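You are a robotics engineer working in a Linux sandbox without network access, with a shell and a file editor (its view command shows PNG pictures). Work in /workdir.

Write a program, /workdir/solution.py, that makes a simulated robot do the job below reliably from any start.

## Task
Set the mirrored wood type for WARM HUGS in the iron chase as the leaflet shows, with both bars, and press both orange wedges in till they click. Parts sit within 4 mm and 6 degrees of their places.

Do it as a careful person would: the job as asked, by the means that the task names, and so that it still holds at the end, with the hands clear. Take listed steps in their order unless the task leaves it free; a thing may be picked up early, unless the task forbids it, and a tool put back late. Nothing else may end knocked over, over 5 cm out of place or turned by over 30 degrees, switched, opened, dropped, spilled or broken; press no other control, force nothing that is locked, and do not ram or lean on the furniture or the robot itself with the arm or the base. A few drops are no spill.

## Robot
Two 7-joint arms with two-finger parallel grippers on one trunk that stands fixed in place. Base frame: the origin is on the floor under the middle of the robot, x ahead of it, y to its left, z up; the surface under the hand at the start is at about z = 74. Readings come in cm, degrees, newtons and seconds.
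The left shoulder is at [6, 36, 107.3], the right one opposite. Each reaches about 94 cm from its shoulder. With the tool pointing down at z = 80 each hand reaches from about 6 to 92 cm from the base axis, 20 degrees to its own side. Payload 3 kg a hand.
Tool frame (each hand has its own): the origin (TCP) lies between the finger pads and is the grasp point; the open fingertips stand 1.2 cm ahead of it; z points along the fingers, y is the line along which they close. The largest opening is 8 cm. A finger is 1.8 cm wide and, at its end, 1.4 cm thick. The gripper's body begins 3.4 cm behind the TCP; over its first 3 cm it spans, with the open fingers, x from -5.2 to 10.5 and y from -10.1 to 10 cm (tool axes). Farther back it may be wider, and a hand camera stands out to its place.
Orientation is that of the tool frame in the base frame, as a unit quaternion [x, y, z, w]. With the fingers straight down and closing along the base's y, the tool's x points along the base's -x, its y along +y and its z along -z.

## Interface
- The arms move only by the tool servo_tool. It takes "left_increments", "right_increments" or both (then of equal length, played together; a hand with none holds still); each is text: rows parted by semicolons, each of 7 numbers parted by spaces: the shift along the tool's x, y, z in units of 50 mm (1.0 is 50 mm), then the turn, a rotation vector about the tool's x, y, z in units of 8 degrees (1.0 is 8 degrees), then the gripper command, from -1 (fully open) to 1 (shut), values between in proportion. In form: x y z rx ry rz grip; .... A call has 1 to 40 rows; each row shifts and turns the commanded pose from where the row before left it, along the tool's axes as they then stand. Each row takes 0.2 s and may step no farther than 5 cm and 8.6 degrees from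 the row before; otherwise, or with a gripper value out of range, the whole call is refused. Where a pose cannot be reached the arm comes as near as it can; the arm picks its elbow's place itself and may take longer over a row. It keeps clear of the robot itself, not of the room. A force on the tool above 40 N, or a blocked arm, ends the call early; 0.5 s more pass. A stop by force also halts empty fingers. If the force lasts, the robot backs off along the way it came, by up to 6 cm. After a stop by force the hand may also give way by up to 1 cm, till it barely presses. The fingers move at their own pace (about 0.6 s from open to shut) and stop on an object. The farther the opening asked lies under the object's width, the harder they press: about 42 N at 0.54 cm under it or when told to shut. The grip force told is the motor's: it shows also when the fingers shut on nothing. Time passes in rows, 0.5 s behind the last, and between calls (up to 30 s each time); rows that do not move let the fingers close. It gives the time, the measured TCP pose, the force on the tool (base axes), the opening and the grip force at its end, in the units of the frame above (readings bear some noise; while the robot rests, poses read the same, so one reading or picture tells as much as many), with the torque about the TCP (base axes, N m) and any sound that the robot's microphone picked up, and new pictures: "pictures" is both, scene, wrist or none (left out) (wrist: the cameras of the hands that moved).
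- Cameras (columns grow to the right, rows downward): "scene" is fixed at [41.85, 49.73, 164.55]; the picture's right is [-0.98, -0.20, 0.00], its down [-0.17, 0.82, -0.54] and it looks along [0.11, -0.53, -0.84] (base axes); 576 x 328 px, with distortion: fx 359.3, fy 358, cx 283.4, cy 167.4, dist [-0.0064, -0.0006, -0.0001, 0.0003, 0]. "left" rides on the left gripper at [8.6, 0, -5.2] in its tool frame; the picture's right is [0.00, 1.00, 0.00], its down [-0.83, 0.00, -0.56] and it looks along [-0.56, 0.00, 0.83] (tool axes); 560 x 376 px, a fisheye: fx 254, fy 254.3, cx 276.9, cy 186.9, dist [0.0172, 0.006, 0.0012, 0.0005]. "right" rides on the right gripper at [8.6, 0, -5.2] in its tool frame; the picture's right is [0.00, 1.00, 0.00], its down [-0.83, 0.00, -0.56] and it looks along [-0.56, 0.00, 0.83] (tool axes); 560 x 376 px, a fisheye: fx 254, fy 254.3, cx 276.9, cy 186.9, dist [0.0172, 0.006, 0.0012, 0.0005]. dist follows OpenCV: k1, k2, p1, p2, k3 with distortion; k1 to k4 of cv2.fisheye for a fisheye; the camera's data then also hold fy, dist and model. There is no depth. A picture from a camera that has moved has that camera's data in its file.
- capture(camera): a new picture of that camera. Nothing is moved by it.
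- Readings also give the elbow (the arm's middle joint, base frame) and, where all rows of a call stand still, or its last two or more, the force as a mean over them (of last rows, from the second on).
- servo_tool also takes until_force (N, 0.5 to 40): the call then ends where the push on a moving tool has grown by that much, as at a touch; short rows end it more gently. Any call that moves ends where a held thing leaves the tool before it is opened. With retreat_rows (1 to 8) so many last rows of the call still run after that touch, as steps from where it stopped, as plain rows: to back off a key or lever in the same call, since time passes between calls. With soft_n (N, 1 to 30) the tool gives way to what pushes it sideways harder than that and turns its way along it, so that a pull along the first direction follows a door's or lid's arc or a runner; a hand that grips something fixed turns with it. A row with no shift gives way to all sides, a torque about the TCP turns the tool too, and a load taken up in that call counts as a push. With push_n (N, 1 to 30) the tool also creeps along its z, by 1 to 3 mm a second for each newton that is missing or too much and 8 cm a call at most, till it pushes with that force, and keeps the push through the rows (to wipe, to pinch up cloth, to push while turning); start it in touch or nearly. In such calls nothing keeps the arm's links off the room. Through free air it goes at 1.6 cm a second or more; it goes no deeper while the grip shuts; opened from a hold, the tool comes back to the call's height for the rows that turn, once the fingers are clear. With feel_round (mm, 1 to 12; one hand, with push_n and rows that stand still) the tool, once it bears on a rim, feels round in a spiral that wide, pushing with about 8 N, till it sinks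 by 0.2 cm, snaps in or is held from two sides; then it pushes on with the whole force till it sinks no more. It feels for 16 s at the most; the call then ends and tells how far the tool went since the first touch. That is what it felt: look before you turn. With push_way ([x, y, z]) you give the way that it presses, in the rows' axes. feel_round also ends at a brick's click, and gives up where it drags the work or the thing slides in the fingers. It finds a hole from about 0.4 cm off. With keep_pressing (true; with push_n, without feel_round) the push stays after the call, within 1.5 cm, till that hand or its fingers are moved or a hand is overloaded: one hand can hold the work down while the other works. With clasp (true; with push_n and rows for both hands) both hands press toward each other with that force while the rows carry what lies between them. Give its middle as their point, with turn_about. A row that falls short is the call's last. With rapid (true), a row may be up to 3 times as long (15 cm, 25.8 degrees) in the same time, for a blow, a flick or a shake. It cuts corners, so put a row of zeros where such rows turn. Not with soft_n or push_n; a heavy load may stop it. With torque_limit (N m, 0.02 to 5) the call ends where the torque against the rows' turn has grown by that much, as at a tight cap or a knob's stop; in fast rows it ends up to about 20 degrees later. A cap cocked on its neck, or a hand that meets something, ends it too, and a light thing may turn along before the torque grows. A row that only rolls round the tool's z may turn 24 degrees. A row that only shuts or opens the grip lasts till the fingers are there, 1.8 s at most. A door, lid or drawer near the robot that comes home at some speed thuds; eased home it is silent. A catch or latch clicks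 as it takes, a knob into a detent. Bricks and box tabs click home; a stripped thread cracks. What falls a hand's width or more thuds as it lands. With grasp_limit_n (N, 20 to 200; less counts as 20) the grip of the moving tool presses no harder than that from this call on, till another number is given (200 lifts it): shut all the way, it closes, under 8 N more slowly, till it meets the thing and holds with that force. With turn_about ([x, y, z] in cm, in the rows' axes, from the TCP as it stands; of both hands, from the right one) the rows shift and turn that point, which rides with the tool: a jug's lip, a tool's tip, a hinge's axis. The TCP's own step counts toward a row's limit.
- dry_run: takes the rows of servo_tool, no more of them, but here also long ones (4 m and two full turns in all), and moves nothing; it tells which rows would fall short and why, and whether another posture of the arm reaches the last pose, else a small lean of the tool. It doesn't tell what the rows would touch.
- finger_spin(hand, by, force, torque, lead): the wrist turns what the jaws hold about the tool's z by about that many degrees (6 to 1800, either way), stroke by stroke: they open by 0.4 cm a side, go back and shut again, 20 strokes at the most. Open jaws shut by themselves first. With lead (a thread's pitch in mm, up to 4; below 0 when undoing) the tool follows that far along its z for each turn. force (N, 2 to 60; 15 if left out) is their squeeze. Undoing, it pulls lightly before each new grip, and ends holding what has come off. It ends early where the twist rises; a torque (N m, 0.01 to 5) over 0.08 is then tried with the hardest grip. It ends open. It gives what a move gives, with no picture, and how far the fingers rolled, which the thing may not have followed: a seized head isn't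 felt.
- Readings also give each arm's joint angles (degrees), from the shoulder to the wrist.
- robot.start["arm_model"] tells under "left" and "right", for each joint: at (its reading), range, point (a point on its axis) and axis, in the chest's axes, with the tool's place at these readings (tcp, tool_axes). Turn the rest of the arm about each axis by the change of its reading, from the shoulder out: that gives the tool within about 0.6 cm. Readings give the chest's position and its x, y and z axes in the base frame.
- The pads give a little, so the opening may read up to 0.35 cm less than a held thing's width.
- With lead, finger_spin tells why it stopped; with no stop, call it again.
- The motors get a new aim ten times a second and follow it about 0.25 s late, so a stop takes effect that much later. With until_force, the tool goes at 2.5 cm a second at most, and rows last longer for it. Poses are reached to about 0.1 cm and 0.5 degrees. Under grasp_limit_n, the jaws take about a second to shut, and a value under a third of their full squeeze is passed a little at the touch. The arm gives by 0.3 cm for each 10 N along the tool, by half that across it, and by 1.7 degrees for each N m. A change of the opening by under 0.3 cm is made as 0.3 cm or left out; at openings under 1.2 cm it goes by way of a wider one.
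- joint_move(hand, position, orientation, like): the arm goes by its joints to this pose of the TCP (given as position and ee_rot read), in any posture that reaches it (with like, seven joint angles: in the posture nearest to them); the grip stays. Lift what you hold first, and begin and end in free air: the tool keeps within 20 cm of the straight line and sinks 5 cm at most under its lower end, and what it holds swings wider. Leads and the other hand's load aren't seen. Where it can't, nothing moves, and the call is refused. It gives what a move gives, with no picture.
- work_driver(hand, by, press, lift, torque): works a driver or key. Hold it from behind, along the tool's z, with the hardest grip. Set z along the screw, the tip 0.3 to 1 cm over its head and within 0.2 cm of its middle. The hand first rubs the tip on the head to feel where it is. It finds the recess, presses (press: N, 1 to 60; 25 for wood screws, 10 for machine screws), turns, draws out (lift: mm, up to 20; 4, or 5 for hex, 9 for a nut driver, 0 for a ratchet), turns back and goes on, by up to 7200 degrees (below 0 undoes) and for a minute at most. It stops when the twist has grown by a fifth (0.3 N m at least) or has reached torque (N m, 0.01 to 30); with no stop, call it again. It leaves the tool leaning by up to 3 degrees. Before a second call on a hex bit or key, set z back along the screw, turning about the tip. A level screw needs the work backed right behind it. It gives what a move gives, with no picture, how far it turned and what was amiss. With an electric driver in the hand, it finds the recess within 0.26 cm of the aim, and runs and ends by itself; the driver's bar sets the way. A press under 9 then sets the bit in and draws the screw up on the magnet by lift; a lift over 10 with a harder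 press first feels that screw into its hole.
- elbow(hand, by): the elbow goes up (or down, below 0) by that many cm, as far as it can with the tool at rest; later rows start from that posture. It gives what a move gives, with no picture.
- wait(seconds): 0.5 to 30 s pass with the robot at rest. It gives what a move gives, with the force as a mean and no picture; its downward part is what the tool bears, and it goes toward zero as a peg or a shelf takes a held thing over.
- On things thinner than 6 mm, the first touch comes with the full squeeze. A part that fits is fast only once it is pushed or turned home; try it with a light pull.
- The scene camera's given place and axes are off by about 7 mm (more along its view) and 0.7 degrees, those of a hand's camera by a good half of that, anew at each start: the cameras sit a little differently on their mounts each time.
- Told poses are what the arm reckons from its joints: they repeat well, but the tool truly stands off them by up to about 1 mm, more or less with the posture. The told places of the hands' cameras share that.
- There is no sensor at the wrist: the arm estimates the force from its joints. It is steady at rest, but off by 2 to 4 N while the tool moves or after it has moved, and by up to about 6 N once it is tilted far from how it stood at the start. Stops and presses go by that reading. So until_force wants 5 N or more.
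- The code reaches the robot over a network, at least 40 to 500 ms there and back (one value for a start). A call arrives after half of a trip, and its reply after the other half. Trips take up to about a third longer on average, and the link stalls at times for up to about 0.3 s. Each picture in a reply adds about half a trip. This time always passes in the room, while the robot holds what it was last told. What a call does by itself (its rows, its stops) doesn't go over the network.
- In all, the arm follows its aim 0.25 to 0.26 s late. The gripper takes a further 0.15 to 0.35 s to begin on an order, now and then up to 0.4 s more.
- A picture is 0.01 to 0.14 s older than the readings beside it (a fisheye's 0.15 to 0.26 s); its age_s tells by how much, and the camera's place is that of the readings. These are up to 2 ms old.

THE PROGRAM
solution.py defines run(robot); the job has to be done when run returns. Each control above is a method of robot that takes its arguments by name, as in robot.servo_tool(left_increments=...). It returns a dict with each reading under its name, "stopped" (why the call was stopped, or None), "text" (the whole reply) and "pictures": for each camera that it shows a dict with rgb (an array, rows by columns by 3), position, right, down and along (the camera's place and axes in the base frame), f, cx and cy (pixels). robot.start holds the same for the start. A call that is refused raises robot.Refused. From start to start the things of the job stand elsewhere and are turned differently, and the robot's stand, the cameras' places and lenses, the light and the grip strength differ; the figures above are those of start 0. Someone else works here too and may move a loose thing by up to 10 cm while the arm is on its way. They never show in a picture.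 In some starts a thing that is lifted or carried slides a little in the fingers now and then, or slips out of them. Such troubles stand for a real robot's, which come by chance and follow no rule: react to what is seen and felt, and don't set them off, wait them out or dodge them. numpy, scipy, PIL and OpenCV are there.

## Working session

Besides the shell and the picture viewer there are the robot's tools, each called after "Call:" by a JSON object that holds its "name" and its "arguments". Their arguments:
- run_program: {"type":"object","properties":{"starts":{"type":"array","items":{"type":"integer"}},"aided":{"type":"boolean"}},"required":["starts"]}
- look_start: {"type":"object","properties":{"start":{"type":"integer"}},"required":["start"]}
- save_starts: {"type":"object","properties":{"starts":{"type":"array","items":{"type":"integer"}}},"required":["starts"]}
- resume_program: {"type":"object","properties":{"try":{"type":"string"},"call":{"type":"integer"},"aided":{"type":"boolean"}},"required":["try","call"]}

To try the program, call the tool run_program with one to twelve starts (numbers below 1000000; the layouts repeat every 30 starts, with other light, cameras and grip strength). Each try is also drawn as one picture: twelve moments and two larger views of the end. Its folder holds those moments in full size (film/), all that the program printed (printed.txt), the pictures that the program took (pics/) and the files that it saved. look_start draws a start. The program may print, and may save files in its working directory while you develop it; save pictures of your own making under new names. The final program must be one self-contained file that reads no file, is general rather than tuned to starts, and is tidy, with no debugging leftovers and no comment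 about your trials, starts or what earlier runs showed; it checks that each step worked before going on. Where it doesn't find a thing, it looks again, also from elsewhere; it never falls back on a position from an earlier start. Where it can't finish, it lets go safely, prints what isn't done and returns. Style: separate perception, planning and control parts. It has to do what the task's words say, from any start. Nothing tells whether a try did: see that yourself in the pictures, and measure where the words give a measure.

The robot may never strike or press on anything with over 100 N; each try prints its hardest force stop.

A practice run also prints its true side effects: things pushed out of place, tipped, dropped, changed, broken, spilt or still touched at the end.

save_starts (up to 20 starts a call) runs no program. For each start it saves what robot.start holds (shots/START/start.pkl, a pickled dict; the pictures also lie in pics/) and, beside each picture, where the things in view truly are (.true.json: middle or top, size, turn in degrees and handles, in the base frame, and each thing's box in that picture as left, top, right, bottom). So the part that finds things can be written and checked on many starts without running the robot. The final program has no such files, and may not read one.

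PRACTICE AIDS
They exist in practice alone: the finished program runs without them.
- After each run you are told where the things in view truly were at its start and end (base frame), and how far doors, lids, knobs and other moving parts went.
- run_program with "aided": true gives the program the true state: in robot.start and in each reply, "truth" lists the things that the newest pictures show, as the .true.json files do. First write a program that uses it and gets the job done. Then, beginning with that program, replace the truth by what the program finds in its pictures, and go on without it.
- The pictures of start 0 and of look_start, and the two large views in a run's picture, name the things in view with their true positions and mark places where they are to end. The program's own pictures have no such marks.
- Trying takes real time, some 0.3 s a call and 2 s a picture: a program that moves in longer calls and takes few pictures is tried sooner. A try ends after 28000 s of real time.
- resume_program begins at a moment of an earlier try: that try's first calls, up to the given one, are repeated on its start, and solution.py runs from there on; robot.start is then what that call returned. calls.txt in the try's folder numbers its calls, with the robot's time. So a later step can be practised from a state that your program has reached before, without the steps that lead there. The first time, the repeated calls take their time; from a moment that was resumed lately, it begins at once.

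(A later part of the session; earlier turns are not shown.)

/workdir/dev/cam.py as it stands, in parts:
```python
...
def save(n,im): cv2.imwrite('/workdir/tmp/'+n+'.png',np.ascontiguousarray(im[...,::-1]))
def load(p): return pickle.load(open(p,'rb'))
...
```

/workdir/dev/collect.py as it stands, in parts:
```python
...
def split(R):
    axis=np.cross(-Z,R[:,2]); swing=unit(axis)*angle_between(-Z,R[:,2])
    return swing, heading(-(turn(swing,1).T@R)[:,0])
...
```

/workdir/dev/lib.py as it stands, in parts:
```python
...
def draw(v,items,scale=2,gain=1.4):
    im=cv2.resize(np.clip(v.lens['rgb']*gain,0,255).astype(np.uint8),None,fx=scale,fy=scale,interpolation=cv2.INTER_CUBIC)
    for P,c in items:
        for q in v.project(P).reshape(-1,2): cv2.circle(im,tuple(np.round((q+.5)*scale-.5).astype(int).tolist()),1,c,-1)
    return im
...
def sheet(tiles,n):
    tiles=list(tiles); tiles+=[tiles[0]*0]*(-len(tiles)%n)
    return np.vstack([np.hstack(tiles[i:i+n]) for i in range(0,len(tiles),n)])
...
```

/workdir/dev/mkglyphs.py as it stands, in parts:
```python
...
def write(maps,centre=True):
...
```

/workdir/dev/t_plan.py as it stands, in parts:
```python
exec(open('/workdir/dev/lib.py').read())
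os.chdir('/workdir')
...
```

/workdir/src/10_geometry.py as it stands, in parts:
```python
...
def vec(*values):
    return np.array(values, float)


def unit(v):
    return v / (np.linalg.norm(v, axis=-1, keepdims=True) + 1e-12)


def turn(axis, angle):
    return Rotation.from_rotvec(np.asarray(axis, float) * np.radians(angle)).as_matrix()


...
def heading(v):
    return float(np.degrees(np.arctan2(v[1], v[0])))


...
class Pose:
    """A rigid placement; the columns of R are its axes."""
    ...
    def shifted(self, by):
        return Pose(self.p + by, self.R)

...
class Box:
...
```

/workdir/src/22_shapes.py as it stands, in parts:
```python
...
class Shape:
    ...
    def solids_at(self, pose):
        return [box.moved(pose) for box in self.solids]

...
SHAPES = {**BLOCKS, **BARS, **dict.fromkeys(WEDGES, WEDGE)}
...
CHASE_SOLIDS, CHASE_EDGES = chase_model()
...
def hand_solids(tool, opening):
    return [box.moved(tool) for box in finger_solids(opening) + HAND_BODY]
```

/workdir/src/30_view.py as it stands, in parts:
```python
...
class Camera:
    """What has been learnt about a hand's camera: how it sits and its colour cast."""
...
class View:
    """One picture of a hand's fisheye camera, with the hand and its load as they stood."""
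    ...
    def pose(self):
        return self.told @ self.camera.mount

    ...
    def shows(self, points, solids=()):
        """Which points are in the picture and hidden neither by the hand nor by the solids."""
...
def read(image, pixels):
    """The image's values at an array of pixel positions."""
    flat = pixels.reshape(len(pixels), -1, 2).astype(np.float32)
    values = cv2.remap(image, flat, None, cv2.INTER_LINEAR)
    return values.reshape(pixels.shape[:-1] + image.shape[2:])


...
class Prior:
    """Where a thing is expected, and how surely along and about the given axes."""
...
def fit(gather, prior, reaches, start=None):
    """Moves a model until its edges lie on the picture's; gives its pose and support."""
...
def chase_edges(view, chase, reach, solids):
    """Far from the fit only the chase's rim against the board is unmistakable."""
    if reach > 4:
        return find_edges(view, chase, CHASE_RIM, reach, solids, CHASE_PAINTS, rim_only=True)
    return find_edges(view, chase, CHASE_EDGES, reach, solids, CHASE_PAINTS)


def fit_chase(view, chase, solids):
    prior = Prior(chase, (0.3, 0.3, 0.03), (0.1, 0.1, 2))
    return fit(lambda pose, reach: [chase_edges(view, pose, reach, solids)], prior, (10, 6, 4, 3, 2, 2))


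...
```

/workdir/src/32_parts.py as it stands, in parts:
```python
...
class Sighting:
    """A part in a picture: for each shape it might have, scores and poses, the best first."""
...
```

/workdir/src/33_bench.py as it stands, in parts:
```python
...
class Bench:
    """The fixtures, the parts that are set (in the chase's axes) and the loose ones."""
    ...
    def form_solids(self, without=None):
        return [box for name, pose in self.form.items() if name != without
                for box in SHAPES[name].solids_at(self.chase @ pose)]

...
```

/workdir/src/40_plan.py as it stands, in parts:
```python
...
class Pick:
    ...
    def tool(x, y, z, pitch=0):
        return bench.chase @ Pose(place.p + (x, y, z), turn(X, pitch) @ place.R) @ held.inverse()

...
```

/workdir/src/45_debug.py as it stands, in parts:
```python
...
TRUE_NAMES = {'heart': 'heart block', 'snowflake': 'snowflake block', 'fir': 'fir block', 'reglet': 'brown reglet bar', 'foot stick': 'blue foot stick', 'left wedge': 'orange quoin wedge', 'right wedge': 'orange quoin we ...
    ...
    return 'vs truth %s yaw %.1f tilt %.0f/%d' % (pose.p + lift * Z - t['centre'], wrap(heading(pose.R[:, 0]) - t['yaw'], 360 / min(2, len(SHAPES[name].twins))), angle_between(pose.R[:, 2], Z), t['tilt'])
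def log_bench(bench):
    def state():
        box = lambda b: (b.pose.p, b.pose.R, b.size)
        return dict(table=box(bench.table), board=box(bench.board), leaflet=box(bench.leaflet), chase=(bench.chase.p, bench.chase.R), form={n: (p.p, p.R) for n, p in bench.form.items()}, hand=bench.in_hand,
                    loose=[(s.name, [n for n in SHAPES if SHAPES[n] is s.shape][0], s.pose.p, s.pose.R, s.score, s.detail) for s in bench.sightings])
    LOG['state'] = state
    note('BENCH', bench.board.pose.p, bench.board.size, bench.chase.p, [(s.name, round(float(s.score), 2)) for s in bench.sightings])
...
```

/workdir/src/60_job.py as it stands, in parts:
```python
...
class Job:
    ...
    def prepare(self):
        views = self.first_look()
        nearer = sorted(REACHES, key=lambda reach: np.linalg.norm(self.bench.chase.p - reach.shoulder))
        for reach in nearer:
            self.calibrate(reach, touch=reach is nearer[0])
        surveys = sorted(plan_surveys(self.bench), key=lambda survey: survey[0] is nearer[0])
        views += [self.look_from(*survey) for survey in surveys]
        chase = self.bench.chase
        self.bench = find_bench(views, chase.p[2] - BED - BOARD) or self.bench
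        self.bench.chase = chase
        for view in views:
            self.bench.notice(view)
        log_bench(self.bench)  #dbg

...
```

Call:
{"name": "run_program", "arguments": {"starts": [3,9], "aided": true}}

```text
start 3: the program ran to its end; ended at 493 s after 421 calls; force stops 0; side effects: none; picture: runs/012_start3/film.png
truly, at the start (base frame, cm): letter w block middle [72.5, -15.6, 75.8], turned 43.0 degrees; letter a block middle [82.0, 32.8, 75.2], turned 140.0 degrees; letter r block middle [47.8, -22.3, 75.8], turned 110.0 degrees; letter m block middle [54.6, 37.8, 75.8], turned 73.0 degrees; heart block middle [68.3, 36.6, 75.8], turned -71.0 degrees; brown reglet bar middle [50.5, 25.9, 75.4], turned -131.0 degrees; fir block middle [64.9, -31.7, 75.8], turned -175.0 degrees; letter h block middle [78.2, 38.6, 75.8], turned 103.0 degrees; letter u block middle [76.7, 15.7, 75.8], turned -91.0 degrees; letter g block middle [71.5, 20.3, 75.8], turned 109.0 degrees; letter s block middle [76.7, -22.0, 75.8], turned 174.0 degrees; snowflake block middle [44.9, 16.0, 75.8], turned -121.0 degrees; blue foot stick middle [47.7, -6.4, 75.4], turned -107.0 degrees; orange quoin wedge middle [59.8, 37.1, 75.3], turned -131.0 degrees; orange quoin wedge middle [64.9, -23.7, 75.3], turned -124.0 degrees; iron chase middle [65.3, 3.0, 75.4], turned -90.0 degrees
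truly, at the end (base frame, cm): letter w block middle [69.1, -2.6, 76.2], turned -90.0 degrees; letter a block middle [69.1, 0.9, 76.2], turned -90.0 degrees; letter r block middle [69.1, 3.7, 76.2], turned -90.0 degrees; letter m block middle [69.1, 6.8, 76.2], turned -90.0 degrees; heart block middle [69.1, 9.7, 76.2], turned -90.0 degrees; brown reglet bar middle [66.0, 2.8, 76.4], turned 87.0 degrees; fir block middle [64.9, -31.7, 75.8], turned -175.0 degrees; letter h block middle [78.2, 38.6, 75.8], turned 103.0 degrees; letter u block middle [76.7, 15.7, 75.8], turned -91.0 degrees; letter g block middle [71.5, 20.3, 75.8], turned 110.0 degrees; letter s block middle [76.7, -22.0, 75.8], turned 174.0 degrees; snowflake block middle [44.9, 16.0, 75.8], turned -121.0 degrees; blue foot stick middle [47.7, -6.4, 75.4], turned -107.0 degrees; orange quoin wedge middle [59.8, 37.1, 75.3], turned -131.0 degrees; orange quoin wedge middle [64.9, -23.7, 75.3], turned -124.0 degrees
reglet: there is no way to take the reglet
reglet: there is no way to take the reglet
reglet: there is no way to take the reglet
reglet: the reglet is not to be made out
reglet: there is no way to take the reglet
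reglet: there is no way to take the reglet
reglet: there is no way to take the reglet
reglet: the reglet is not to be made out
reglet: there is no way to take the reglet
reglet: there is no way to take the reglet
reglet: there is no way to take the reglet
reglet: the reglet is not to be made out
reglet: there is no way to take the reglet
Stopped: the reglet could not be set
Not done: the reglet is not set; the snowflake is not set; the S is not set; the G is not set; the U is not set; the H is not set; the fir is not set; the foot stick is not set; the left wedge is not set; the right wedge is not set; the wedges have not both clicked

start 9: the program ran to its end; ended at 393 s after 261 calls; force stops 0; side effects: none; picture: runs/012_start9/film.png
truly, at the start (base frame, cm): letter w block middle [71.2, 3.1, 75.8], turned -142.0 degrees; letter a block middle [71.0, 17.0, 75.8], turned -27.0 degrees; letter r block middle [48.2, -6.8, 75.8], turned -128.0 degrees; letter m block middle [38.8, 21.5, 75.8], turned -158.0 degrees; heart block middle [71.8, 25.2, 75.8], turned -60.0 degrees; brown reglet bar middle [46.6, 41.8, 75.4], turned 29.0 degrees; fir block middle [42.1, 5.7, 75.8], turned -171.0 degrees; letter h block middle [39.5, 12.8, 75.8], turned 72.0 degrees; letter u block middle [61.2, -19.0, 75.8], turned 154.0 degrees; letter g block middle [65.9, 27.9, 75.8], turned 7.0 degrees; letter s block middle [68.6, -23.6, 75.8], turned 93.0 degrees; snowflake block middle [58.2, 36.4, 75.8], turned -128.0 degrees; blue foot stick middle [50.0, -18.7, 75.4], turned -27.0 degrees; orange quoin wedge middle [46.9, 15.5, 75.3], turned 53.0 degrees; orange quoin wedge middle [50.6, -1.4, 75.3], turned -84.0 degrees; letterpress leaflet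 middle [88.2, -1.2, 87.3], turned -89.0 degrees
truly, at the end (base frame, cm): letter w block middle [64.1, 2.4, 76.2], turned -90.0 degrees; letter a block middle [64.1, 5.9, 76.2], turned -90.0 degrees; letter r block middle [64.1, 8.7, 76.2], turned -90.0 degrees; letter m block middle [64.1, 11.8, 76.2], turned -90.0 degrees; heart block middle [64.1, 14.7, 76.2], turned -90.0 degrees; brown reglet bar middle [60.0, 8.0, 75.6], turned -91.0 degrees; fir block middle [42.1, 5.7, 75.8], turned -171.0 degrees; letter h block middle [39.5, 12.8, 75.8], turned 72.0 degrees; letter u block middle [61.2, -19.0, 75.8], turned 154.0 degrees; letter g block middle [65.9, 27.9, 75.8], turned 7.0 degrees; letter s block middle [68.6, -23.6, 75.8], turned 93.0 degrees; snowflake block middle [58.2, 36.4, 75.8], turned -128.0 degrees; blue foot stick middle [50.0, -18.7, 75.4], turned -27.0 degrees; orange quoin wedge middle [46.9, 15.5, 75.3], turned 53.0 degrees; orange quoin wedge middle [50.6, -1.4, 75.3], turned -84.0 degrees
reglet: there is no way to take the reglet
reglet: there is no way to take the reglet
reglet: there is no way to take the reglet
reglet: there is no way to take the reglet
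reglet: there is no way to take the reglet
reglet: there is no way to take the reglet
reglet: there is no way to take the reglet
reglet: there is no way to take the reglet
reglet: there is no way to take the reglet
reglet: there is no way to take the reglet
reglet: there is no way to take the reglet
reglet: there is no way to take the reglet
reglet: there is no way to take the reglet
Stopped: the reglet could not be set
Not done: the reglet is not set; the snowflake is not set; the S is not set; the G is not set; the U is not set; the H is not set; the fir is not set; the foot stick is not set; the left wedge is not set; the right wedge is not set; the wedges have not both clicked
```

```bash
cd /workdir && grep -v '    \. ' runs/012_start3/log.txt | grep -v ' view ' | head -60 | cut -c1-230; echo; awk '/PICK reglet/{f=1} f{print; n++} n>26{exit}' runs/012_start3/log.txt | cut -c1-220
```

```text
  48.8 calibrated left [65.27  2.93 75.03] 0.71 [-0.07 -0.17 -0.13] [-0.21  0.07 -0.45]
  75.8 calibrated right [65.24  3.03 75.03] 0.73 [ 0.3  -0.31 -0.01] [-0.19  0.47 -0.05]
 101.9 BENCH [60.75  2.75 74.33] [35.  72.   0.6] [65.24  3.03 75.03] [('foot stick', 0.99), ('R', 0.88), ('fir', 0.91), ('S', 0.91), ('W', 0.91), ('right wedge', 0.89), ('snowflake', 0.87), ('M', 0.83), ('reglet', 0.81), ('left w
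 117.4 SIGHT heart none
 125.7 SIGHT heart 1.03 15.40 [63.63 29.08 75.68] -70.10 0.01 vs truth [ 0.03 -0.12 -0.02] yaw -0.1 tilt 0/0 [1.03, 0.78, 0.77]
 125.7 PICK heart left set [63.63 29.08 77.13] ([-0.01 -0.    0.  ] -70.10) 0.00
 135.0 HOLD heart 1.01 [-0.07 -0.03 -0.04] [-0.08  0.29  0.01] vs truth [-0.02 -0.21  0.05] yaw -0.1 tilt 0/0
 135.0 chase [-0.04 -0.13  0.01] -0.42 0.64
 146.5 chase [0.07 0.04 0.  ] -0.04 0.71
 146.5 SET heart 1.03 [-0.05 -0.09  0.01] [ 0.07 -0.02 -0.93] vs truth [-0.07 -0.05 -0.  ] yaw -1.0 tilt 0/0
 150.3 SIGHT M 0.91 15.53 [54.64 37.76 75.68] 72.98 0.01 vs truth [ 0.04 -0.04 -0.02] yaw -0.0 tilt 0/0 [0.91]
 150.3 PICK M left move [54.64 37.76 77.03] ([-0. -0.  0.] -17.02) 50.00
 158.6 HOLD M 0.78 [-0.01  0.03 -0.08] [ 0.15 -0.54  0.01] vs truth [-0.01 -0.04  0.04] yaw -0.0 tilt 1/1
 170.2 SIGHT M 0.99 15.40 [56.75 24.93 75.69] 60.32 0.01 vs truth [ 0.05  0.03 -0.01] yaw 0.3 tilt 0/0 [0.99]
 170.2 PICK M left set [56.75 24.93 77.14] ([-0.01  0.    0.  ] 60.32) 0.76
 181.9 HOLD M 0.87 [ 0.06  0.02 -0.07] [-0.07 -1.31  0.15] vs truth [-0.04 -0.13  0.12] yaw 0.2 tilt 1/0
 181.9 chase [ 0.01 -0.47 -0.02] -0.10 0.48
 193.7 chase [0.01 0.46 0.01] -0.06 0.69
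 193.7 SET M 0.93 [-0.02 -0.31  0.01] [ 0.06 -0.02  0.  ] vs truth [-0.03 -0.09 -0.01] yaw -0.1 tilt 0/0
 200.3 SIGHT R 0.92 15.37 [ 47.76 -22.29  75.68] 109.14 0.01 vs truth [-0.04  0.01 -0.02] yaw -0.9 tilt 0/0 [0.92, 0.8]
 200.3 PICK R right set [ 47.76 -22.29  77.13] ([-0.01 -0.    0.  ] -70.86) 4.16
 212.7 HOLD R 0.91 [0.13 0.06 0.18] [0.15 0.75 0.04] vs truth [ 0.   -0.02  0.07] yaw -0.5 tilt 0/0
 212.7 chase [-0.04  0.1   0.01] 0.10 0.71
 224.2 chase [ 0.01 -0.    0.01] 0.08 0.71
 224.2 SET R 1.00 [-0.   -0.04  0.  ] [ 0.03 -0.07 -0.17] vs truth [-0.05  0.09  0.01] yaw -0.1 tilt 0/0
 231.8 SIGHT A 1.00 15.51 [82.03 32.67 75.08] 139.52 0.00 vs truth [ 0.03 -0.13 -0.02] yaw -0.5 tilt 0/0 [1.0]
 231.8 PICK A left move [81.8  32.88 76.39] ([ -9.73 -11.41   0.  ] -40.48) 53.00
 239.6 HOLD A 0.82 [ 0.02  0.02 -0.1 ] [ 0.04 -0.68  0.04] vs truth [-0.02 -0.11  0.08] yaw 0.5 tilt 1/0
 254.0 SIGHT A 0.97 15.36 [72.82 26.85 75.68] 90.53 0.00 vs truth [ 0.02 -0.05 -0.02] yaw 0.5 tilt 0/0 [0.97]
 254.0 PICK A left set [72.82 26.85 77.13] ([ 0.  0. -0.] 90.53) 3.33
 267.4 HOLD A 0.95 [-0.05  0.01 -0.02] [-0.14  0.53  0.08] vs truth [-0.08 -0.11  0.06] yaw 0.4 tilt 1/0
 267.4 chase [ 0.02 -0.08 -0.03] -0.01 0.88
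 279.2 chase [-0.   -0.03 -0.01] -0.02 0.90
 279.2 SET A 1.00 [-0.12 -0.04  0.  ] [ 0.09 -0.05 -1.  ] vs truth [-0.04 -0.13 -0.03] yaw -0.0 tilt 0/0
 287.3 SIGHT W 1.00 15.71 [ 72.46 -15.54  75.68] 42.85 0.02 vs truth [-0.04  0.06 -0.02] yaw -0.2 tilt 0/0 [1.0]
 287.3 PICK W right move [ 72.45 -15.54  77.03] ([-0.01 -0.02  0.  ] -47.15) 50.00
 298.9 HOLD W 0.83 [-0.04  0.04 -0.06] [ 0.03 -0.05 -0.14] vs truth [-0.03  0.06  0.08] yaw -0.0 tilt 0/0
 314.2 SIGHT W 0.98 15.42 [ 68.72 -11.29  75.68] 30.38 0.02 vs truth [-0.08  0.01 -0.02] yaw 0.4 tilt 0/0 [0.98]
 314.2 PICK W right set [ 68.71 -11.29  77.13] ([-0.   -0.02  0.  ] -149.62) 3.39
 326.1 HOLD W 0.79 [ 0.04  0.05 -0.07] [0.04 0.23 0.01] vs truth [-0.03  0.05  0.08] yaw -0.5 tilt 1/1
 326.1 chase [0.03 0.25 0.  ] -0.78 0.61
 340.3 chase [-0.03  0.23 -0.02] -0.37 0.59
 340.3 SET W 0.97 [-0.   -0.29 -0.01] [ 0.1  -0.03  0.58] vs truth [-0.07  0.08 -0.04] yaw 0.2 tilt 0/0
 347.1 SIGHT reglet 0.77 13.64 [50.61 25.99 75.48] 48.88 0.01 vs truth [0.11 0.09 0.08] yaw -0.1 tilt 0/0 [0.77, 0.5]
 347.1 PICK reglet left set [50.61 25.99 76.88] ([-0.01  0.01  0.  ] 48.88) 0.00
 358.5 HOLD reglet 0.66 [ 0.35  0.01 -0.5 ] [-0.04  3.48  0.34] vs truth [-0.02  0.09  0.54] yaw -0.8 tilt 4/0
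 358.5 chase [ 0.01 -0.42  0.03] 0.00 0.81
 370.4 chase [ 0.02 -0.01 -0.02] -0.04 0.77
 370.4 SET reglet 0.07 [ 0.1  -0.25  0.  ] [ 0.1  -0.03  1.53] vs truth [ 0.81 -0.09 -0.54] yaw 4.5 tilt 0/5
 373.0 SIGHT reglet 0.76 13.21 [66.07  2.01 75.7 ] 86.88 7.30 vs truth [ 0.07 -0.79 -0.7 ] yaw -0.1 tilt 7/5 [0.76, 0.52]
 373.0 SETBACK reglet there is no way to take the reglet
 376.3 dry right [66.07  2.01 85.2 ] right hand would fall short: row 3, 4 (row 3: the arm would meet the other arm; short by 8.5 cm and 9.0 degrees; no clear posture reaches the last pose from her
 378.9 SIGHT reglet 0.79 13.77 [65.83  1.92 75.95] 87.19 4.83 vs truth [-0.17 -0.88 -0.45] yaw 0.2 tilt 5/5 [0.79, 0.47]
 378.9 SETBACK reglet there is no way to take the reglet
 381.9 dry right [65.83  1.92 85.45] right hand would fall short: row 3, 4 (row 3: the arm would meet the other arm; short by 9.4 cm and 11.0 degrees; no clear posture reaches the last pose from he
 385.5 SIGHT reglet 0.57 13.59 [66.27  1.52 75.86] 89.18 0.03 vs truth [ 0.27 -1.28 -0.54] yaw 2.2 tilt 0/5 [0.57, 0.42]
 385.5 SETBACK reglet there is no way to take the reglet
 388.7 dry right [66.27  1.52 85.36] right hand would fall short: row 3, 4 (row 3: the arm would meet the other arm; short by 9.5 cm and 10.0 degrees; no clear posture reaches the last pose from he
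 388.7 dry right [66.27  1.52 85.36] right hand would fall short: row 3, 4 (row 3: the arm would meet the other arm; short by 9.5 cm and 4.0 degrees; no clear posture reaches the last pose from her
 388.7 dry right [66.27  1.52 85.36] right hand would fall short: row 3, 4 (row 3: the arm would meet the other arm; short by 9.9 cm and 16.0 degrees; no clear posture reaches the last pose from he

 347.1 PICK reglet left set [50.61 25.99 76.88] ([-0.01  0.01  0.  ] 48.88) 0.00
 349.4    . l [50.61 25.99 79.08] [ 0.07  0.03 -0.04] 0.2 F [-0.4 -1.6 -0.5] w 3.00    
 351.2    . l [50.61 25.99 76.88] [-0.01 -0.02  0.04] 0.2 F [-1.1 -1.8  0.6] w 3.00 8   
 352.5    . l [50.61 25.99 76.88] [ 0.   -0.02  0.04] 0.2 F [-1.2 -1.8  0.8] w 1.11    
 353.7    . l [50.61 25.99 81.03] [0.03 0.01 0.04] 0.2 F [-0.7 -1.  -1.3] w 1.11    
 357.7    . l [66.29  3.25 81.03] [-0.04 -0.04  0.05] 0.3 F [-1.7 -1.7  0.1] w 1.11    
 358.5    . l [66.26  3.22 81.07] [-0.01  0.03  0.01] 0.4 F [-1.1 -1.3  0.5] w 1.11    
 358.5 view 51 left
 358.5 HOLD reglet 0.66 [ 0.35  0.01 -0.5 ] [-0.04  3.48  0.34] vs truth [-0.02  0.09  0.54] yaw -0.8 tilt 4/0
 358.5 chase [ 0.01 -0.42  0.03] 0.00 0.81
 359.6    . l [66.3   2.54 80.07] [-0.02 -0.07  0.08] 0.1 F [-1.7 -1.6  0. ] w 1.11    
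 361.2    . l [66.3   2.53 78.87] [ 0.05  0.04 -0.03] 0.1 F [-1.9 -0.4 -0.4] w 1.11 8   
 363.0    . l [66.3   3.03 78.87] [ 0.01  0.04 -0.04] 0.2 F [ 1.2 -1.3  0.2] w 1.11    
 364.7    . l [66.75  3.01 78.87] [-0.04 -0.03  0.  ] 0.2 F [-2.4 -1.4 -0.3] w 1.11    
 365.7    . l [66.71  2.98 78.87] [ 0.   -0.01  0.  ] 0.2 F [-2.4 -1.5 -0.4] w 1.11    
 366.9    . l [66.71  2.98 78.87] [ 0.   -0.01  0.  ] 0.2 F [ 0.2 -2.  -0.7] w 1.59    
 368.4    . l [66.71  2.98 81.38] [ 0.02  0.04 -0.06] 0.2 F [-0.5 -1.9  1.3] w 1.59    
 369.7    . l [66.72  2.99 85.36] [-0.01 -0.01 -0.01] 0.2 F [-0.8 -2.3  1.6] w 7.99    
 370.4    . l [66.71  2.99 85.36] [-0.    0.   -0.02] 0.2 F [-0.9 -2.2  1.6] w 7.99    
 370.4 view 52 left
 370.4 chase [ 0.02 -0.01 -0.02] -0.04 0.77
 370.4 SET reglet 0.07 [ 0.1  -0.25  0.  ] [ 0.1  -0.03  1.53] vs truth [ 0.81 -0.09 -0.54] yaw 4.5 tilt 0/5
 372.2    . l [66.69  2.97 85.38] [-0.02 -0.02  0.01] 0.3 F [-2.7 -0.4 -0.8] w 7.99    
 373.0    . l [66.68  2.97 85.38] [-0.   -0.03  0.02] 0.4 F [-1.5 -1.1 -0.9] w 7.99    
 373.0 view 53 left
 373.0 SIGHT reglet 0.76 13.21 [66.07  2.01 75.7 ] 86.88 7.30 vs truth [ 0.07 -0.79 -0.7 ] yaw -0.1 tilt 7/5 [0.76, 0.52]
 373.0 SETBACK reglet there is no way to take the reglet
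```

```bash
cd /workdir && awk '/PICK reglet/{f=1} f{print; n++} n>32{exit}' runs/012_start9/log.txt | cut -c1-220; grep -E 'HOLD|SET|SIGHT' runs/012_start9/log.txt | head -24| cut -c1-200
```

```text
 272.9 PICK reglet left set [46.64 41.82 76.84] ([-0.  0.  0.] 29.33) 0.00
 275.6    . l [46.64 41.82 79.04] [ 0.01  0.04 -0.03] 0.2 F [ 0.7 -0.4  1.3] w 3.02    
 277.6    . l [46.64 41.82 76.84] [0.05 0.05 0.07] 0.2 F [ 1.8 -0.5  0.9] w 3.02 8   
 278.9    . l [46.64 41.82 76.84] [ 0.05  0.04 -0.05] 0.2 F [ 1.2 -0.1  2.2] w 1.12    
 280.2    . l [46.64 41.82 80.99] [ 0.01  0.02 -0.01] 0.2 F [-0.7  0.7 -1.1] w 1.12    
 284.2    . l [61.55  7.74 80.99] [-0.03 -0.07 -0.01] 0.2 F [1.3 1.2 0.2] w 1.12    
 285.1    . l [61.52  7.68 80.98] [-0.12  0.04  0.02] 0.2 F [ 1.5  0.7 -0.6] w 1.12    
 285.1 view 43 left
 285.1 HOLD reglet 0.67 [-0.04  0.1  -0.08] [0.19 1.12 0.07] vs truth [ 0.09 -0.16  0.12] yaw 0.1 tilt 1/1
 285.1 chase [ 0.02 -0.    0.02] 0.09 0.85
 286.5    . l [61.46  7.8  80.32] [-0.05 -0.05  0.02] 0.2 F [1.1 0.7 0.4] w 1.12    
 288.6    . l [61.46  7.79 78.77] [-0.09  0.04  0.  ] 0.2 F [0.6 0.2 1.2] w 1.12 8   
 290.6    . l [61.46  8.29 78.76] [-0.04 -0.01 -0.  ] 0.2 F [ 0.2  1.1 -0.5] w 1.12    
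 292.3    . l [61.79  8.26 78.76] [-0.1   0.01 -0.01] 0.2 F [ 0.2 -0.8 -0.1] w 1.12    
 293.5    . l [61.69  8.27 78.75] [-0.09  0.02  0.  ] 0.2 F [-0.6 -0.7 -0.5] w 1.12    
 294.9    . l [61.69  8.27 78.75] [-0.09  0.03 -0.01] 0.2 F [-0.6  0.4 -0.7] w 1.61    
 296.5    . l [61.69  8.27 81.35] [-0.11  0.03  0.  ] 0.2 F [-0.2  0.2 -1.2] w 1.61    
 297.9    . l [61.65  8.28 85.35] [-0.06 -0.   -0.03] 0.3 F [ 1.3 -0.1  1.2] w 8.01    
 298.9    . l [61.63  8.28 85.34] [-0.05  0.01 -0.03] 0.3 F [ 1.2 -0.1  1.1] w 8.01    
 298.9 view 44 left
 298.9 chase [-0.03  0.03 -0.01] 0.12 0.83
 298.9 SET reglet 0.08 [-0.19  0.51  0.  ] [ 0.16 -0.1  -0.8 ] vs truth [1.58 0.47 0.25] yaw 0.3 tilt 0/90
 301.2    . l [61.81  7.93 85.35] [-0.03  0.03  0.03] 0.2 F [ 0.6  0.3 -0.9] w 8.01    
 302.1    . l [61.8   7.94 85.36] [-0.05 -0.02  0.01] 0.3 F [ 1.2  0.  -0.2] w 8.01    
 302.1 view 45 left
 302.1 SIGHT reglet 0.86 14.92 [60.1   7.9  75.59] 89.24 89.99 vs truth [ 0.1  -0.1  -0.01] yaw 0.2 tilt 90/90 [0.86, 0.57]
 302.1 SETBACK reglet there is no way to take the reglet
 304.3    . l [61.8   7.94 85.36] [-0.05 -0.02  0.01] 0.3 F [ 1.2  0.1 -0.2] w 8.01    
 305.3    . l [61.8   7.94 85.36] [-0.04 -0.02  0.01] 0.3 F [ 1.1  0.1 -0.2] w 8.01    
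 307.7    . l [60.1   7.9  85.09] [ 0.03  0.03 -0.02] 0.4 F [1.  1.3 1.3] w 8.01    
 308.6    . l [60.1   7.91 85.09] [-0.02 -0.02 -0.02] 0.3 F [0.1 0.3 1. ] w 8.01    
 308.6 view 46 left
 308.6 SIGHT reglet 0.75 14.86 [60.09  7.86 75.59] 89.20 90.00 vs truth [ 0.09 -0.14 -0.01] yaw 0.2 tilt 90/90 [0.75, 0.51]
 125.8 SIGHT heart 1.04 16.51 [71.89 25.13 75.64] -59.91 0.01 vs truth [ 0.09 -0.07 -0.06] yaw 0.1 tilt 0/0 [1.04, 0.8, 0.79]
 136.4 HOLD heart 0.99 [-0.03  0.03 -0.06] [ 0.13  0.19 -0.05] vs truth [ 0.03 -0.15  0.04] yaw 0.1 tilt 0/0
 149.5 SET heart 1.01 [-0.02  0.03  0.01] [ 0.05 -0.02 -0.33] vs truth [ 0.04 -0.09 -0.04] yaw -0.2 tilt 0/0
 153.9 SIGHT M 0.96 15.42 [38.7  21.32 75.64] -157.76 0.02 vs truth [-0.1  -0.18 -0.06] yaw 0.2 tilt 0/0 [0.96]
 166.2 HOLD M 0.87 [ 0.03  0.04 -0.06] [0.24 0.28 0.07] vs truth [ 0.06 -0.16 -0.02] yaw 0.0 tilt 0/0
 179.2 SET M 0.87 [-0.02 -0.27  0.01] [ 0.07 -0.04  0.2 ] vs truth [ 0.04 -0.08 -0.06] yaw 0.3 tilt 0/0
 183.2 SIGHT R 1.00 16.58 [48.19 -6.95 75.64] -127.64 0.02 vs truth [-0.01 -0.15 -0.06] yaw 0.4 tilt 0/0 [1.0, 0.85]
 194.8 HOLD R 0.90 [-0.02  0.03 -0.05] [0.13 0.28 0.02] vs truth [ 0.13 -0.12 -0.  ] yaw -0.0 tilt 0/0
 208.5 SET R 0.91 [-0.01  0.02  0.  ] [ 0.17 -0.04 -0.45] vs truth [ 0.04 -0.02 -0.06] yaw -0.3 tilt 0/0
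 212.7 SIGHT A 1.01 16.66 [71.11 16.98 75.64] -26.63 0.01 vs truth [ 0.11 -0.02 -0.06] yaw 0.4 tilt 0/0 [1.01]
 223.7 HOLD A 0.95 [-0.01  0.08 -0.04] [0.16 0.63 0.05] vs truth [ 0.07 -0.2   0.04] yaw -0.1 tilt 1/0
 236.6 SET A 0.99 [-0.01  0.02  0.  ] [ 0.15 -0.08 -0.35] vs truth [ 0.05 -0.09 -0.06] yaw -0.2 tilt 0/0
 240.6 SIGHT W 0.96 16.56 [71.2   3.03 75.64] -141.66 0.02 vs truth [-0.   -0.07 -0.06] yaw 0.3 tilt 0/0 [0.96]
 252.0 HOLD W 0.90 [-0.01  0.08 -0.03] [0.19 0.69 0.21] vs truth [ 0.09 -0.14 -0.02] yaw -0.2 tilt 0/0
 267.6 SET W 0.88 [-0.02 -0.04 -0.  ] [ 0.13 -0.1  -0.33] vs truth [ 0.08 -0.1  -0.06] yaw -0.2 tilt 0/0
 272.9 SIGHT reglet 0.79 14.62 [46.64 41.82 75.44] 29.33 0.00 vs truth [0.04 0.02 0.04] yaw 0.3 tilt 0/0 [0.79, 0.49]
 285.1 HOLD reglet 0.67 [-0.04  0.1  -0.08] [0.19 1.12 0.07] vs truth [ 0.09 -0.16  0.12] yaw 0.1 tilt 1/1
 298.9 SET reglet 0.08 [-0.19  0.51  0.  ] [ 0.16 -0.1  -0.8 ] vs truth [1.58 0.47 0.25] yaw 0.3 tilt 0/90
 302.1 SIGHT reglet 0.86 14.92 [60.1   7.9  75.59] 89.24 89.99 vs truth [ 0.1  -0.1  -0.01] yaw 0.2 tilt 90/90 [0.86, 0.57]
 302.1 SETBACK reglet there is no way to take the reglet
 308.6 SIGHT reglet 0.75 14.86 [60.09  7.86 75.59] 89.20 90.00 vs truth [ 0.09 -0.14 -0.01] yaw 0.2 tilt 90/90 [0.75, 0.51]
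 308.6 SETBACK reglet there is no way to take the reglet
 316.0 SIGHT reglet 0.89 14.98 [60.13  7.92 75.58] 89.36 89.99 vs truth [ 0.13 -0.08 -0.02] yaw 0.4 tilt 90/90 [0.89, 0.74]
 316.0 SETBACK reglet there is no way to take the reglet
```

```bash
cd /workdir && cat >> dev/lib.py <<'E'

def restore(run,n):
    f=glob.glob(f'/workdir/runs/{run}/v{n:03d}_*.pkl')[0]; pic,p,R,T,op,m,S=load(f)
    cam=Camera(); cam.mount=Pose(*m); tool=Pose(p,R); v=View(pic,cam,tool,hand_solids(tool,op)); v.truth=T; v.opening=op
    if not S: return v,None
    bx=lambda k: Box(Pose(*S[k][:2]),S[k][2])
    B=Bench(bx('table'),bx('board'),Pose(*S['chase']),bx('leaflet')); B.form={n:Pose(*q) for n,q in S['form'].items()}; B.in_hand=S['hand']
    for name,sh,p,R,sc,de in S['loose']:
        s=Sighting({SHAPES[sh]:[(sc,Pose(p,R))]},de); s.name=name; B.sightings.append(s)
    if S.get('held'): v.held=Pose(*S['held']); v.load=SHAPES[B.in_hand].solids_at(tool@v.held) if B.in_hand else []
    return v,B
def edgepts(v,pose,edges,solids=()):
    P=pose@edges[:,:3]; ray=unit(v.pose.p-P); f=np.maximum((ray*(edges[:,6:9]@pose.R.T)).sum(1),(ray*(edges[:,9:12]@pose.R.T)).sum(1))
    return P[(f>0)&v.shows(P,solids)]
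def nviews(run): return len(glob.glob(f'/workdir/runs/{run}/v*.pkl'))
E
python - <<'E'
p='/workdir/src/45_debug.py'; t=open(p).read()
t=t.replace("def log_bench(bench):\n    def state():","def log_bench(job):\n    bench = job.bench\n    def state():")
t=t.replace("hand=bench.in_hand,","hand=bench.in_hand, held=job.held and (job.held.p, job.held.R),")
open(p,'w').write(t)
p='/workdir/src/60_job.py'; t=open(p).read()
t=t.replace("log_bench(self.bench)","log_bench(self)")
open(p,'w').write(t)
E
grep -E ' view | chase |HOLD|SET ' runs/012_start3/log.txt | awk '/ chase /{print prev, $0} / view /{prev=$0}' | cut -c1-100
cat > dev/t_x.py <<'E'
exec(open('/workdir/dev/lib.py').read())
tiles=[]
for n in (35,47,48,51):
    v,B=restore('012_start3',n)
    c,s=fit_chase(v,B.chase,B.form_solids())
    print(n,B.chase.p,c.p,s,[t['centre'] for t in v.truth if 'chase' in t['name']])
    tiles.append(draw(v,[(edgepts(v,B.chase,CHASE_EDGES,B.form_solids()),(0,255,0)),(edgepts(v,c,CHASE_EDGES,B.form_solids()),(255,0,0))],2)[:640,160:960])
save(sheet(tiles,2),'x')
E
python dev/t_x.py
```

```text
 135.0 view 30 left  135.0 chase [-0.04 -0.13  0.01] -0.42 0.64
 146.5 view 31 left  146.5 chase [0.07 0.04 0.  ] -0.04 0.71
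 181.9 view 35 left  181.9 chase [ 0.01 -0.47 -0.02] -0.10 0.48
 193.7 view 36 left  193.7 chase [0.01 0.46 0.01] -0.06 0.69
 212.7 view 38 right  212.7 chase [-0.04  0.1   0.01] 0.10 0.71
 224.2 view 39 right  224.2 chase [ 0.01 -0.    0.01] 0.08 0.71
 267.4 view 43 left  267.4 chase [ 0.02 -0.08 -0.03] -0.01 0.88
 279.2 view 44 left  279.2 chase [-0.   -0.03 -0.01] -0.02 0.90
 326.1 view 48 right  326.1 chase [0.03 0.25 0.  ] -0.78 0.61
 340.3 view 49 right  340.3 chase [-0.03  0.23 -0.02] -0.37 0.59
 358.5 view 51 left  358.5 chase [ 0.01 -0.42  0.03] 0.00 0.81
 370.4 view 52 left  370.4 chase [ 0.02 -0.01 -0.02] -0.04 0.77
35 [65.27  2.94 75.04] [65.28  2.48 75.03] 0.47316484180934815 [[65.3, 3.0, 75.4]]
47 [65.27  2.91 75.02] [65.18  3.29 75.02] 0.4622780019651158 [[65.3, 3.0, 75.4]]
48 [65.27  2.91 75.02] [65.3   3.16 75.02] 0.5774262976833362 [[65.3, 3.0, 75.4]]
51 [65.27  3.39 75.  ] [65.29  2.94 75.03] 0.7572683001352969 [[65.3, 3.0, 75.4]]Traceback (most recent call last):
  File "/workdir/dev/t_x.py", line 8, in <module>
    save(sheet(tiles,2),'x')
    ~~~~^^^^^^^^^^^^^^^^^^^^
  File "/workdir/dev/cam.py", line 21, in save
    def save(n,im): cv2.imwrite('/workdir/tmp/'+n+'.png',np.ascontiguousarray(im[...,::-1]))
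                                ~~~~~~~~~~~~~~~^~
numpy._core._exceptions._UFuncNoLoopError: ufunc 'add' did not contain a loop with signature matching types (dtype('<U13'), dtype('uint8')) -> None
```

```bash
cd /workdir && sed -i "s/save(sheet(tiles,2),'x')/save('x',sheet(tiles,2))/; s/(35,47,48,51)/(35,49,48,51)/" dev/t_x.py && python dev/t_x.py
```

```text
35 [65.27  2.94 75.04] [65.28  2.48 75.03] 0.47316484180934815 [[65.3, 3.0, 75.4]]
49 [65.3   3.16 75.02] [65.27  3.39 75.  ] 0.5927530544481002 [[65.3, 3.0, 75.4]]
48 [65.27  2.91 75.02] [65.3   3.16 75.02] 0.5774262976833362 [[65.3, 3.0, 75.4]]
51 [65.27  3.39 75.  ] [65.29  2.94 75.03] 0.7572683001352969 [[65.3, 3.0, 75.4]]
```

View /workdir/tmp/x.png

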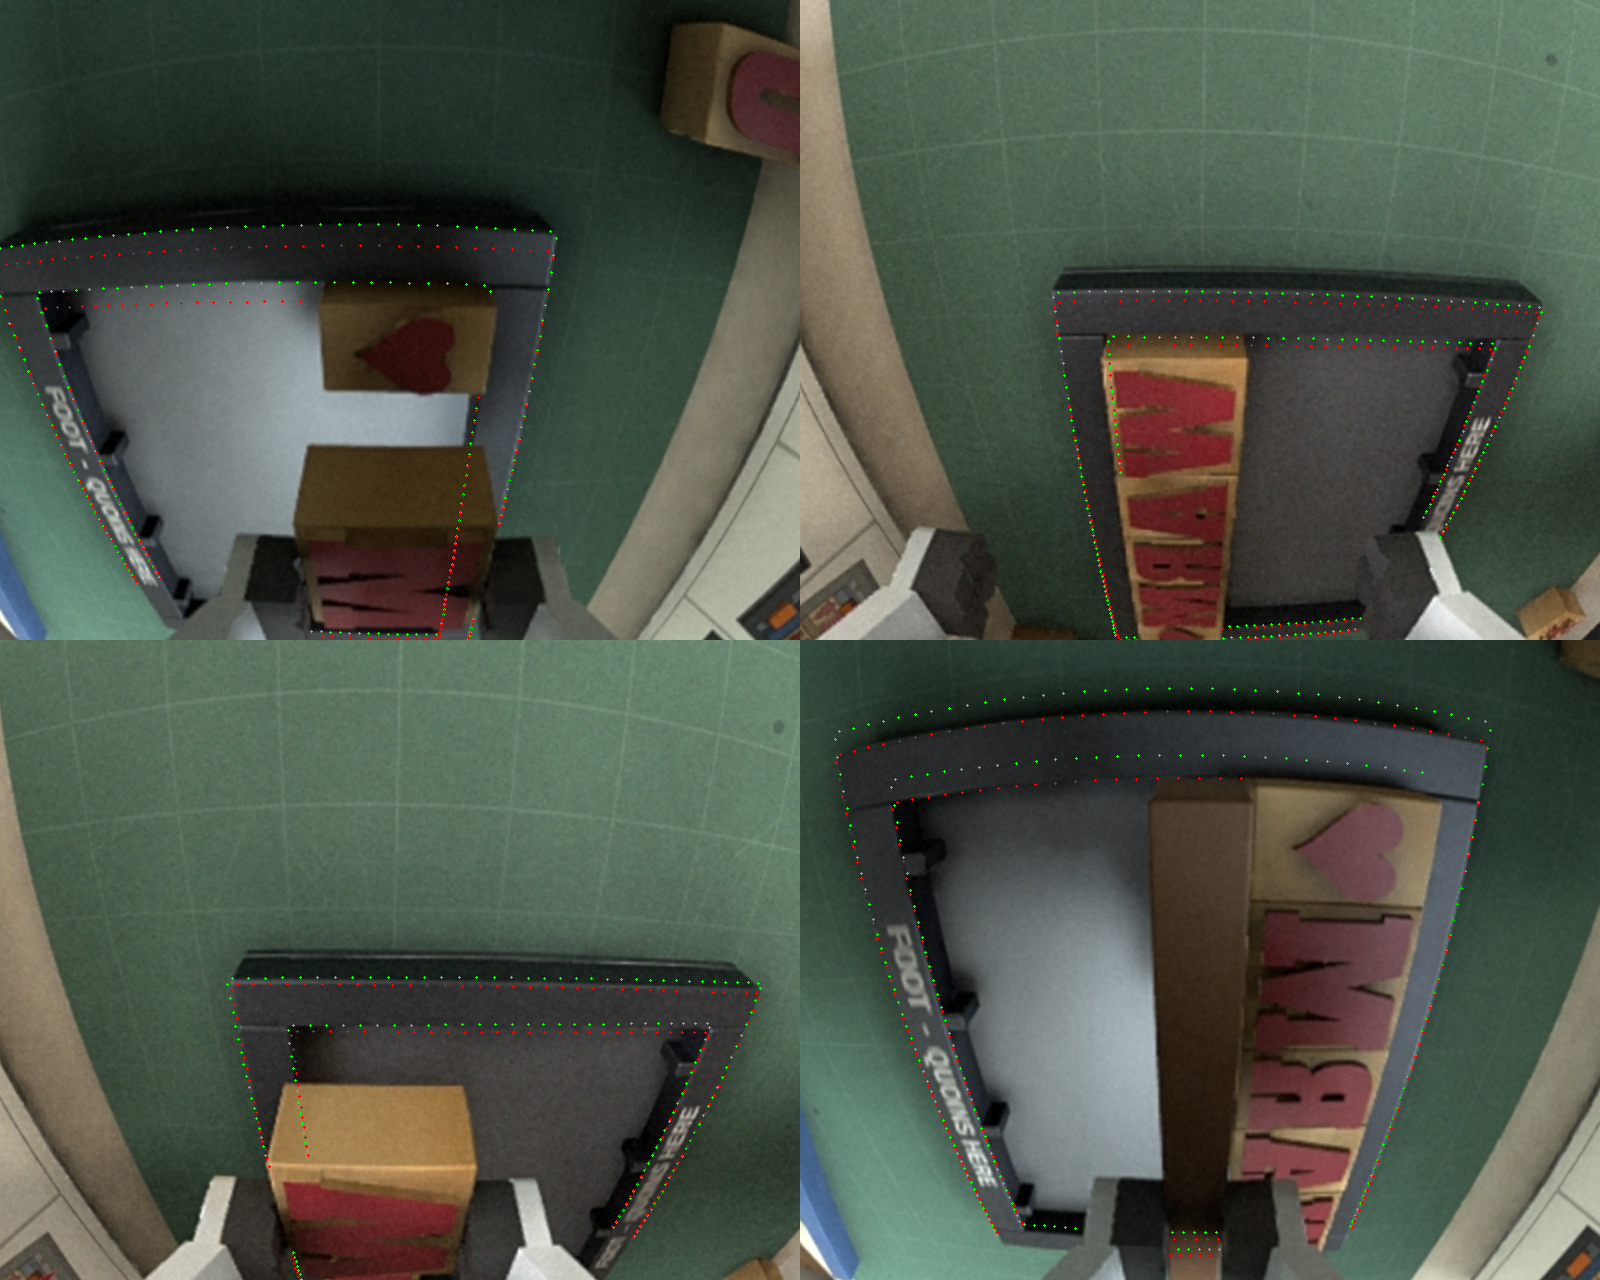

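```bash
cd /workdir && cat > dev/t_x.py <<'E'
exec(open('/workdir/dev/lib.py').read())
for run,true in (('012_start3',(65.3,3.0)),('012_start9',(60.3,8.0))):
    L=open(f'runs/{run}/log.txt').read().split('\n'); ns=[]; n=0
    for l in L:
        if ' view ' in l: n=int(l.split()[2])
        if ' chase ' in l: ns.append(n)
    c0=None
    for n in ns:
        v,B=restore(run,n); c0=c0 or B.chase; hid=B.form_solids()
        if B.in_hand:
            t=[t for t in v.truth if t['name']==TRUE_NAMES[B.in_hand]][0]; hid+=[Box(Pose(t['centre'],turn(Z,t['yaw'])),t['size'])]
        out=''
        for d,reaches in (((0,0),(3,2,2)),((0,0),(5,4,3,2,2)),((0,0),(10,6,4,3,2,2)),((0,.3),(4,3,2,2)),((0,-.3),(4,3,2,2)),((.3,0),(4,3,2,2))):
            prior=Prior(c0,(0.3,0.3,0.03),(0.1,0.1,2))
            c,s=fit(lambda pose,reach:[chase_edges(v,pose,reach,hid)],prior,reaches,c0.shifted(vec(*d,0)))
            out+=' | %5.2f %5.2f %5.2f s%.2f'%(*(c.p[:2]-true),heading(c.R[:,0]),s)
        print(n,out)
E
python dev/t_x.py
```

```text
30  | -0.10 -0.10 -0.43 s0.65 | -0.10 -0.10 -0.43 s0.65 | -0.10 -0.10 -0.43 s0.65 | -0.10 -0.10 -0.43 s0.65 | -0.10 -0.10 -0.43 s0.65 | -0.10 -0.10 -0.43 s0.65
31  | -0.03 -0.07 -0.03 s0.71 | -0.03 -0.07 -0.03 s0.71 | -0.03 -0.07 -0.03 s0.71 | -0.03 -0.07 -0.03 s0.71 | -0.03 -0.07 -0.03 s0.71 | -0.03 -0.07 -0.03 s0.71
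35  | -0.02 -0.06 -0.14 s0.59 | -0.02 -0.06 -0.14 s0.59 | -0.02 -0.06 -0.14 s0.59 | -0.02 -0.06 -0.09 s0.59 | -0.02 -0.21 -0.10 s0.56 | -0.02 -0.06 -0.13 s0.59
36  | -0.01 -0.07 -0.05 s0.69 | -0.01 -0.07 -0.06 s0.69 | -0.01 -0.08 -0.06 s0.69 | -0.01 -0.07 -0.05 s0.69 | -0.01 -0.08 -0.05 s0.69 | -0.01 -0.07 -0.05 s0.69
38  | -0.06  0.03  0.06 s0.72 | -0.06  0.03  0.07 s0.72 | -0.06  0.03  0.07 s0.72 | -0.07  0.13 -0.02 s0.59 | -0.06 -0.01 -0.25 s0.71 | -0.06  0.03  0.08 s0.72
39  | -0.06  0.03  0.03 s0.72 | -0.06  0.01 -0.05 s0.73 | -0.06  0.01 -0.06 s0.73 | -0.06  0.03  0.01 s0.72 | -0.06  0.03  0.04 s0.72 | -0.06  0.03  0.05 s0.72
43  | -0.02 -0.07 -0.01 s0.88 | -0.02 -0.07 -0.01 s0.88 | -0.02 -0.07 -0.01 s0.88 | -0.02 -0.07 -0.01 s0.88 | -0.02 -0.07 -0.01 s0.88 | -0.02 -0.07 -0.01 s0.88
44  | -0.03 -0.09 -0.03 s0.90 | -0.03 -0.09 -0.03 s0.90 | -0.03 -0.09 -0.03 s0.90 | -0.03 -0.09 -0.03 s0.90 | -0.03 -0.09 -0.03 s0.90 | -0.03 -0.09 -0.03 s0.90
48  |  0.00  0.17 -0.80 s0.62 |  0.00  0.17 -0.80 s0.61 |  0.00  0.17 -0.80 s0.62 |  0.01  0.31 -0.90 s0.52 |  0.00  0.17 -0.80 s0.62 |  0.00  0.17 -0.80 s0.62
49  | -0.03  0.06 -0.41 s0.62 | -0.03  0.22 -0.36 s0.67 | -0.03  0.22 -0.36 s0.67 | -0.03  0.22 -0.36 s0.67 | -0.03  0.22 -0.36 s0.67 | -0.03  0.22 -0.36 s0.67
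51  | -0.01 -0.04  0.03 s0.81 | -0.01 -0.03  0.03 s0.81 | -0.01 -0.04  0.03 s0.81 | -0.01  0.24  0.04 s0.61 | -0.01 -0.12  0.04 s0.80 | -0.01 -0.04  0.03 s0.81
52  |  0.00 -0.04 -0.03 s0.78 |  0.01 -0.04 -0.03 s0.78 |  0.01 -0.04 -0.03 s0.78 |  0.00 -0.04 -0.03 s0.78 |  0.01 -0.04 -0.03 s0.78 |  0.01 -0.04 -0.03 s0.78
28  |  0.04 -0.15  0.05 s0.61 |  0.04 -0.15  0.05 s0.61 |  0.04 -0.15  0.05 s0.61 |  0.04 -0.15  0.05 s0.61 |  0.05 -0.38  0.11 s0.58 |  0.04 -0.15  0.05 s0.61
29  |  0.08 -0.14  0.10 s0.68 |  0.08 -0.13  0.10 s0.68 |  0.08 -0.13  0.10 s0.68 |  0.08 -0.13  0.10 s0.68 |  0.08 -0.13  0.10 s0.68 |  0.08 -0.13  0.10 s0.68
31  |  0.06 -0.19  0.06 s0.52 |  0.06 -0.19  0.07 s0.52 |  0.06 -0.46  0.05 s0.48 |  0.06  0.07  0.07 s0.46 |  0.06 -0.41  0.05 s0.49 |  0.06 -0.20  0.06 s0.52
32  |  0.07 -0.09  0.15 s0.67 |  0.07 -0.09  0.14 s0.68 |  0.07 -0.13  0.14 s0.66 |  0.07 -0.09  0.14 s0.68 |  0.07 -0.13  0.14 s0.66 |  0.07 -0.09  0.14 s0.67
34  |  0.07 -0.06  0.10 s0.75 |  0.07 -0.06  0.10 s0.75 |  0.07 -0.06  0.10 s0.75 |  0.07  0.06  0.08 s0.56 |  0.07 -0.18  0.10 s0.61 |  0.07 -0.06  0.10 s0.75
35  |  0.06 -0.05  0.11 s0.82 |  0.06 -0.05  0.11 s0.82 |  0.06 -0.05  0.11 s0.82 |  0.06 -0.05  0.11 s0.82 |  0.06 -0.05  0.12 s0.82 |  0.06 -0.05  0.11 s0.82
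37  |  0.04 -0.11  0.08 s0.86 |  0.04 -0.11  0.08 s0.86 |  0.04 -0.11  0.08 s0.86 |  0.04 -0.11  0.08 s0.86 |  0.04 -0.11  0.08 s0.86 |  0.04 -0.11  0.08 s0.86
38  |  0.05 -0.14  0.11 s0.89 |  0.05 -0.14  0.11 s0.89 |  0.05 -0.14  0.11 s0.89 |  0.05 -0.14  0.11 s0.89 |  0.05 -0.14  0.11 s0.89 |  0.05 -0.14  0.11 s0.89
40  |  0.07 -0.12  0.06 s0.87 |  0.07 -0.12  0.06 s0.86 |  0.07 -0.12  0.06 s0.86 |  0.07 -0.12  0.06 s0.86 |  0.07 -0.12  0.06 s0.86 |  0.07 -0.12  0.06 s0.86
41  |  0.09 -0.07  0.09 s0.82 |  0.09 -0.07  0.09 s0.82 |  0.09 -0.08  0.09 s0.82 |  0.09 -0.07  0.09 s0.82 |  0.09 -0.08  0.09 s0.82 |  0.09 -0.08  0.09 s0.82
43  |  0.10 -0.07  0.09 s0.85 |  0.10 -0.07  0.09 s0.85 |  0.10 -0.07  0.09 s0.85 |  0.10 -0.07  0.09 s0.85 |  0.10 -0.16  0.10 s0.71 |  0.10 -0.07  0.10 s0.84
44  |  0.07 -0.09  0.10 s0.82 |  0.07 -0.04  0.11 s0.83 |  0.07 -0.04  0.11 s0.83 |  0.07 -0.04  0.12 s0.83 |  0.07 -0.04  0.11 s0.83 |  0.07 -0.10  0.09 s0.82
```

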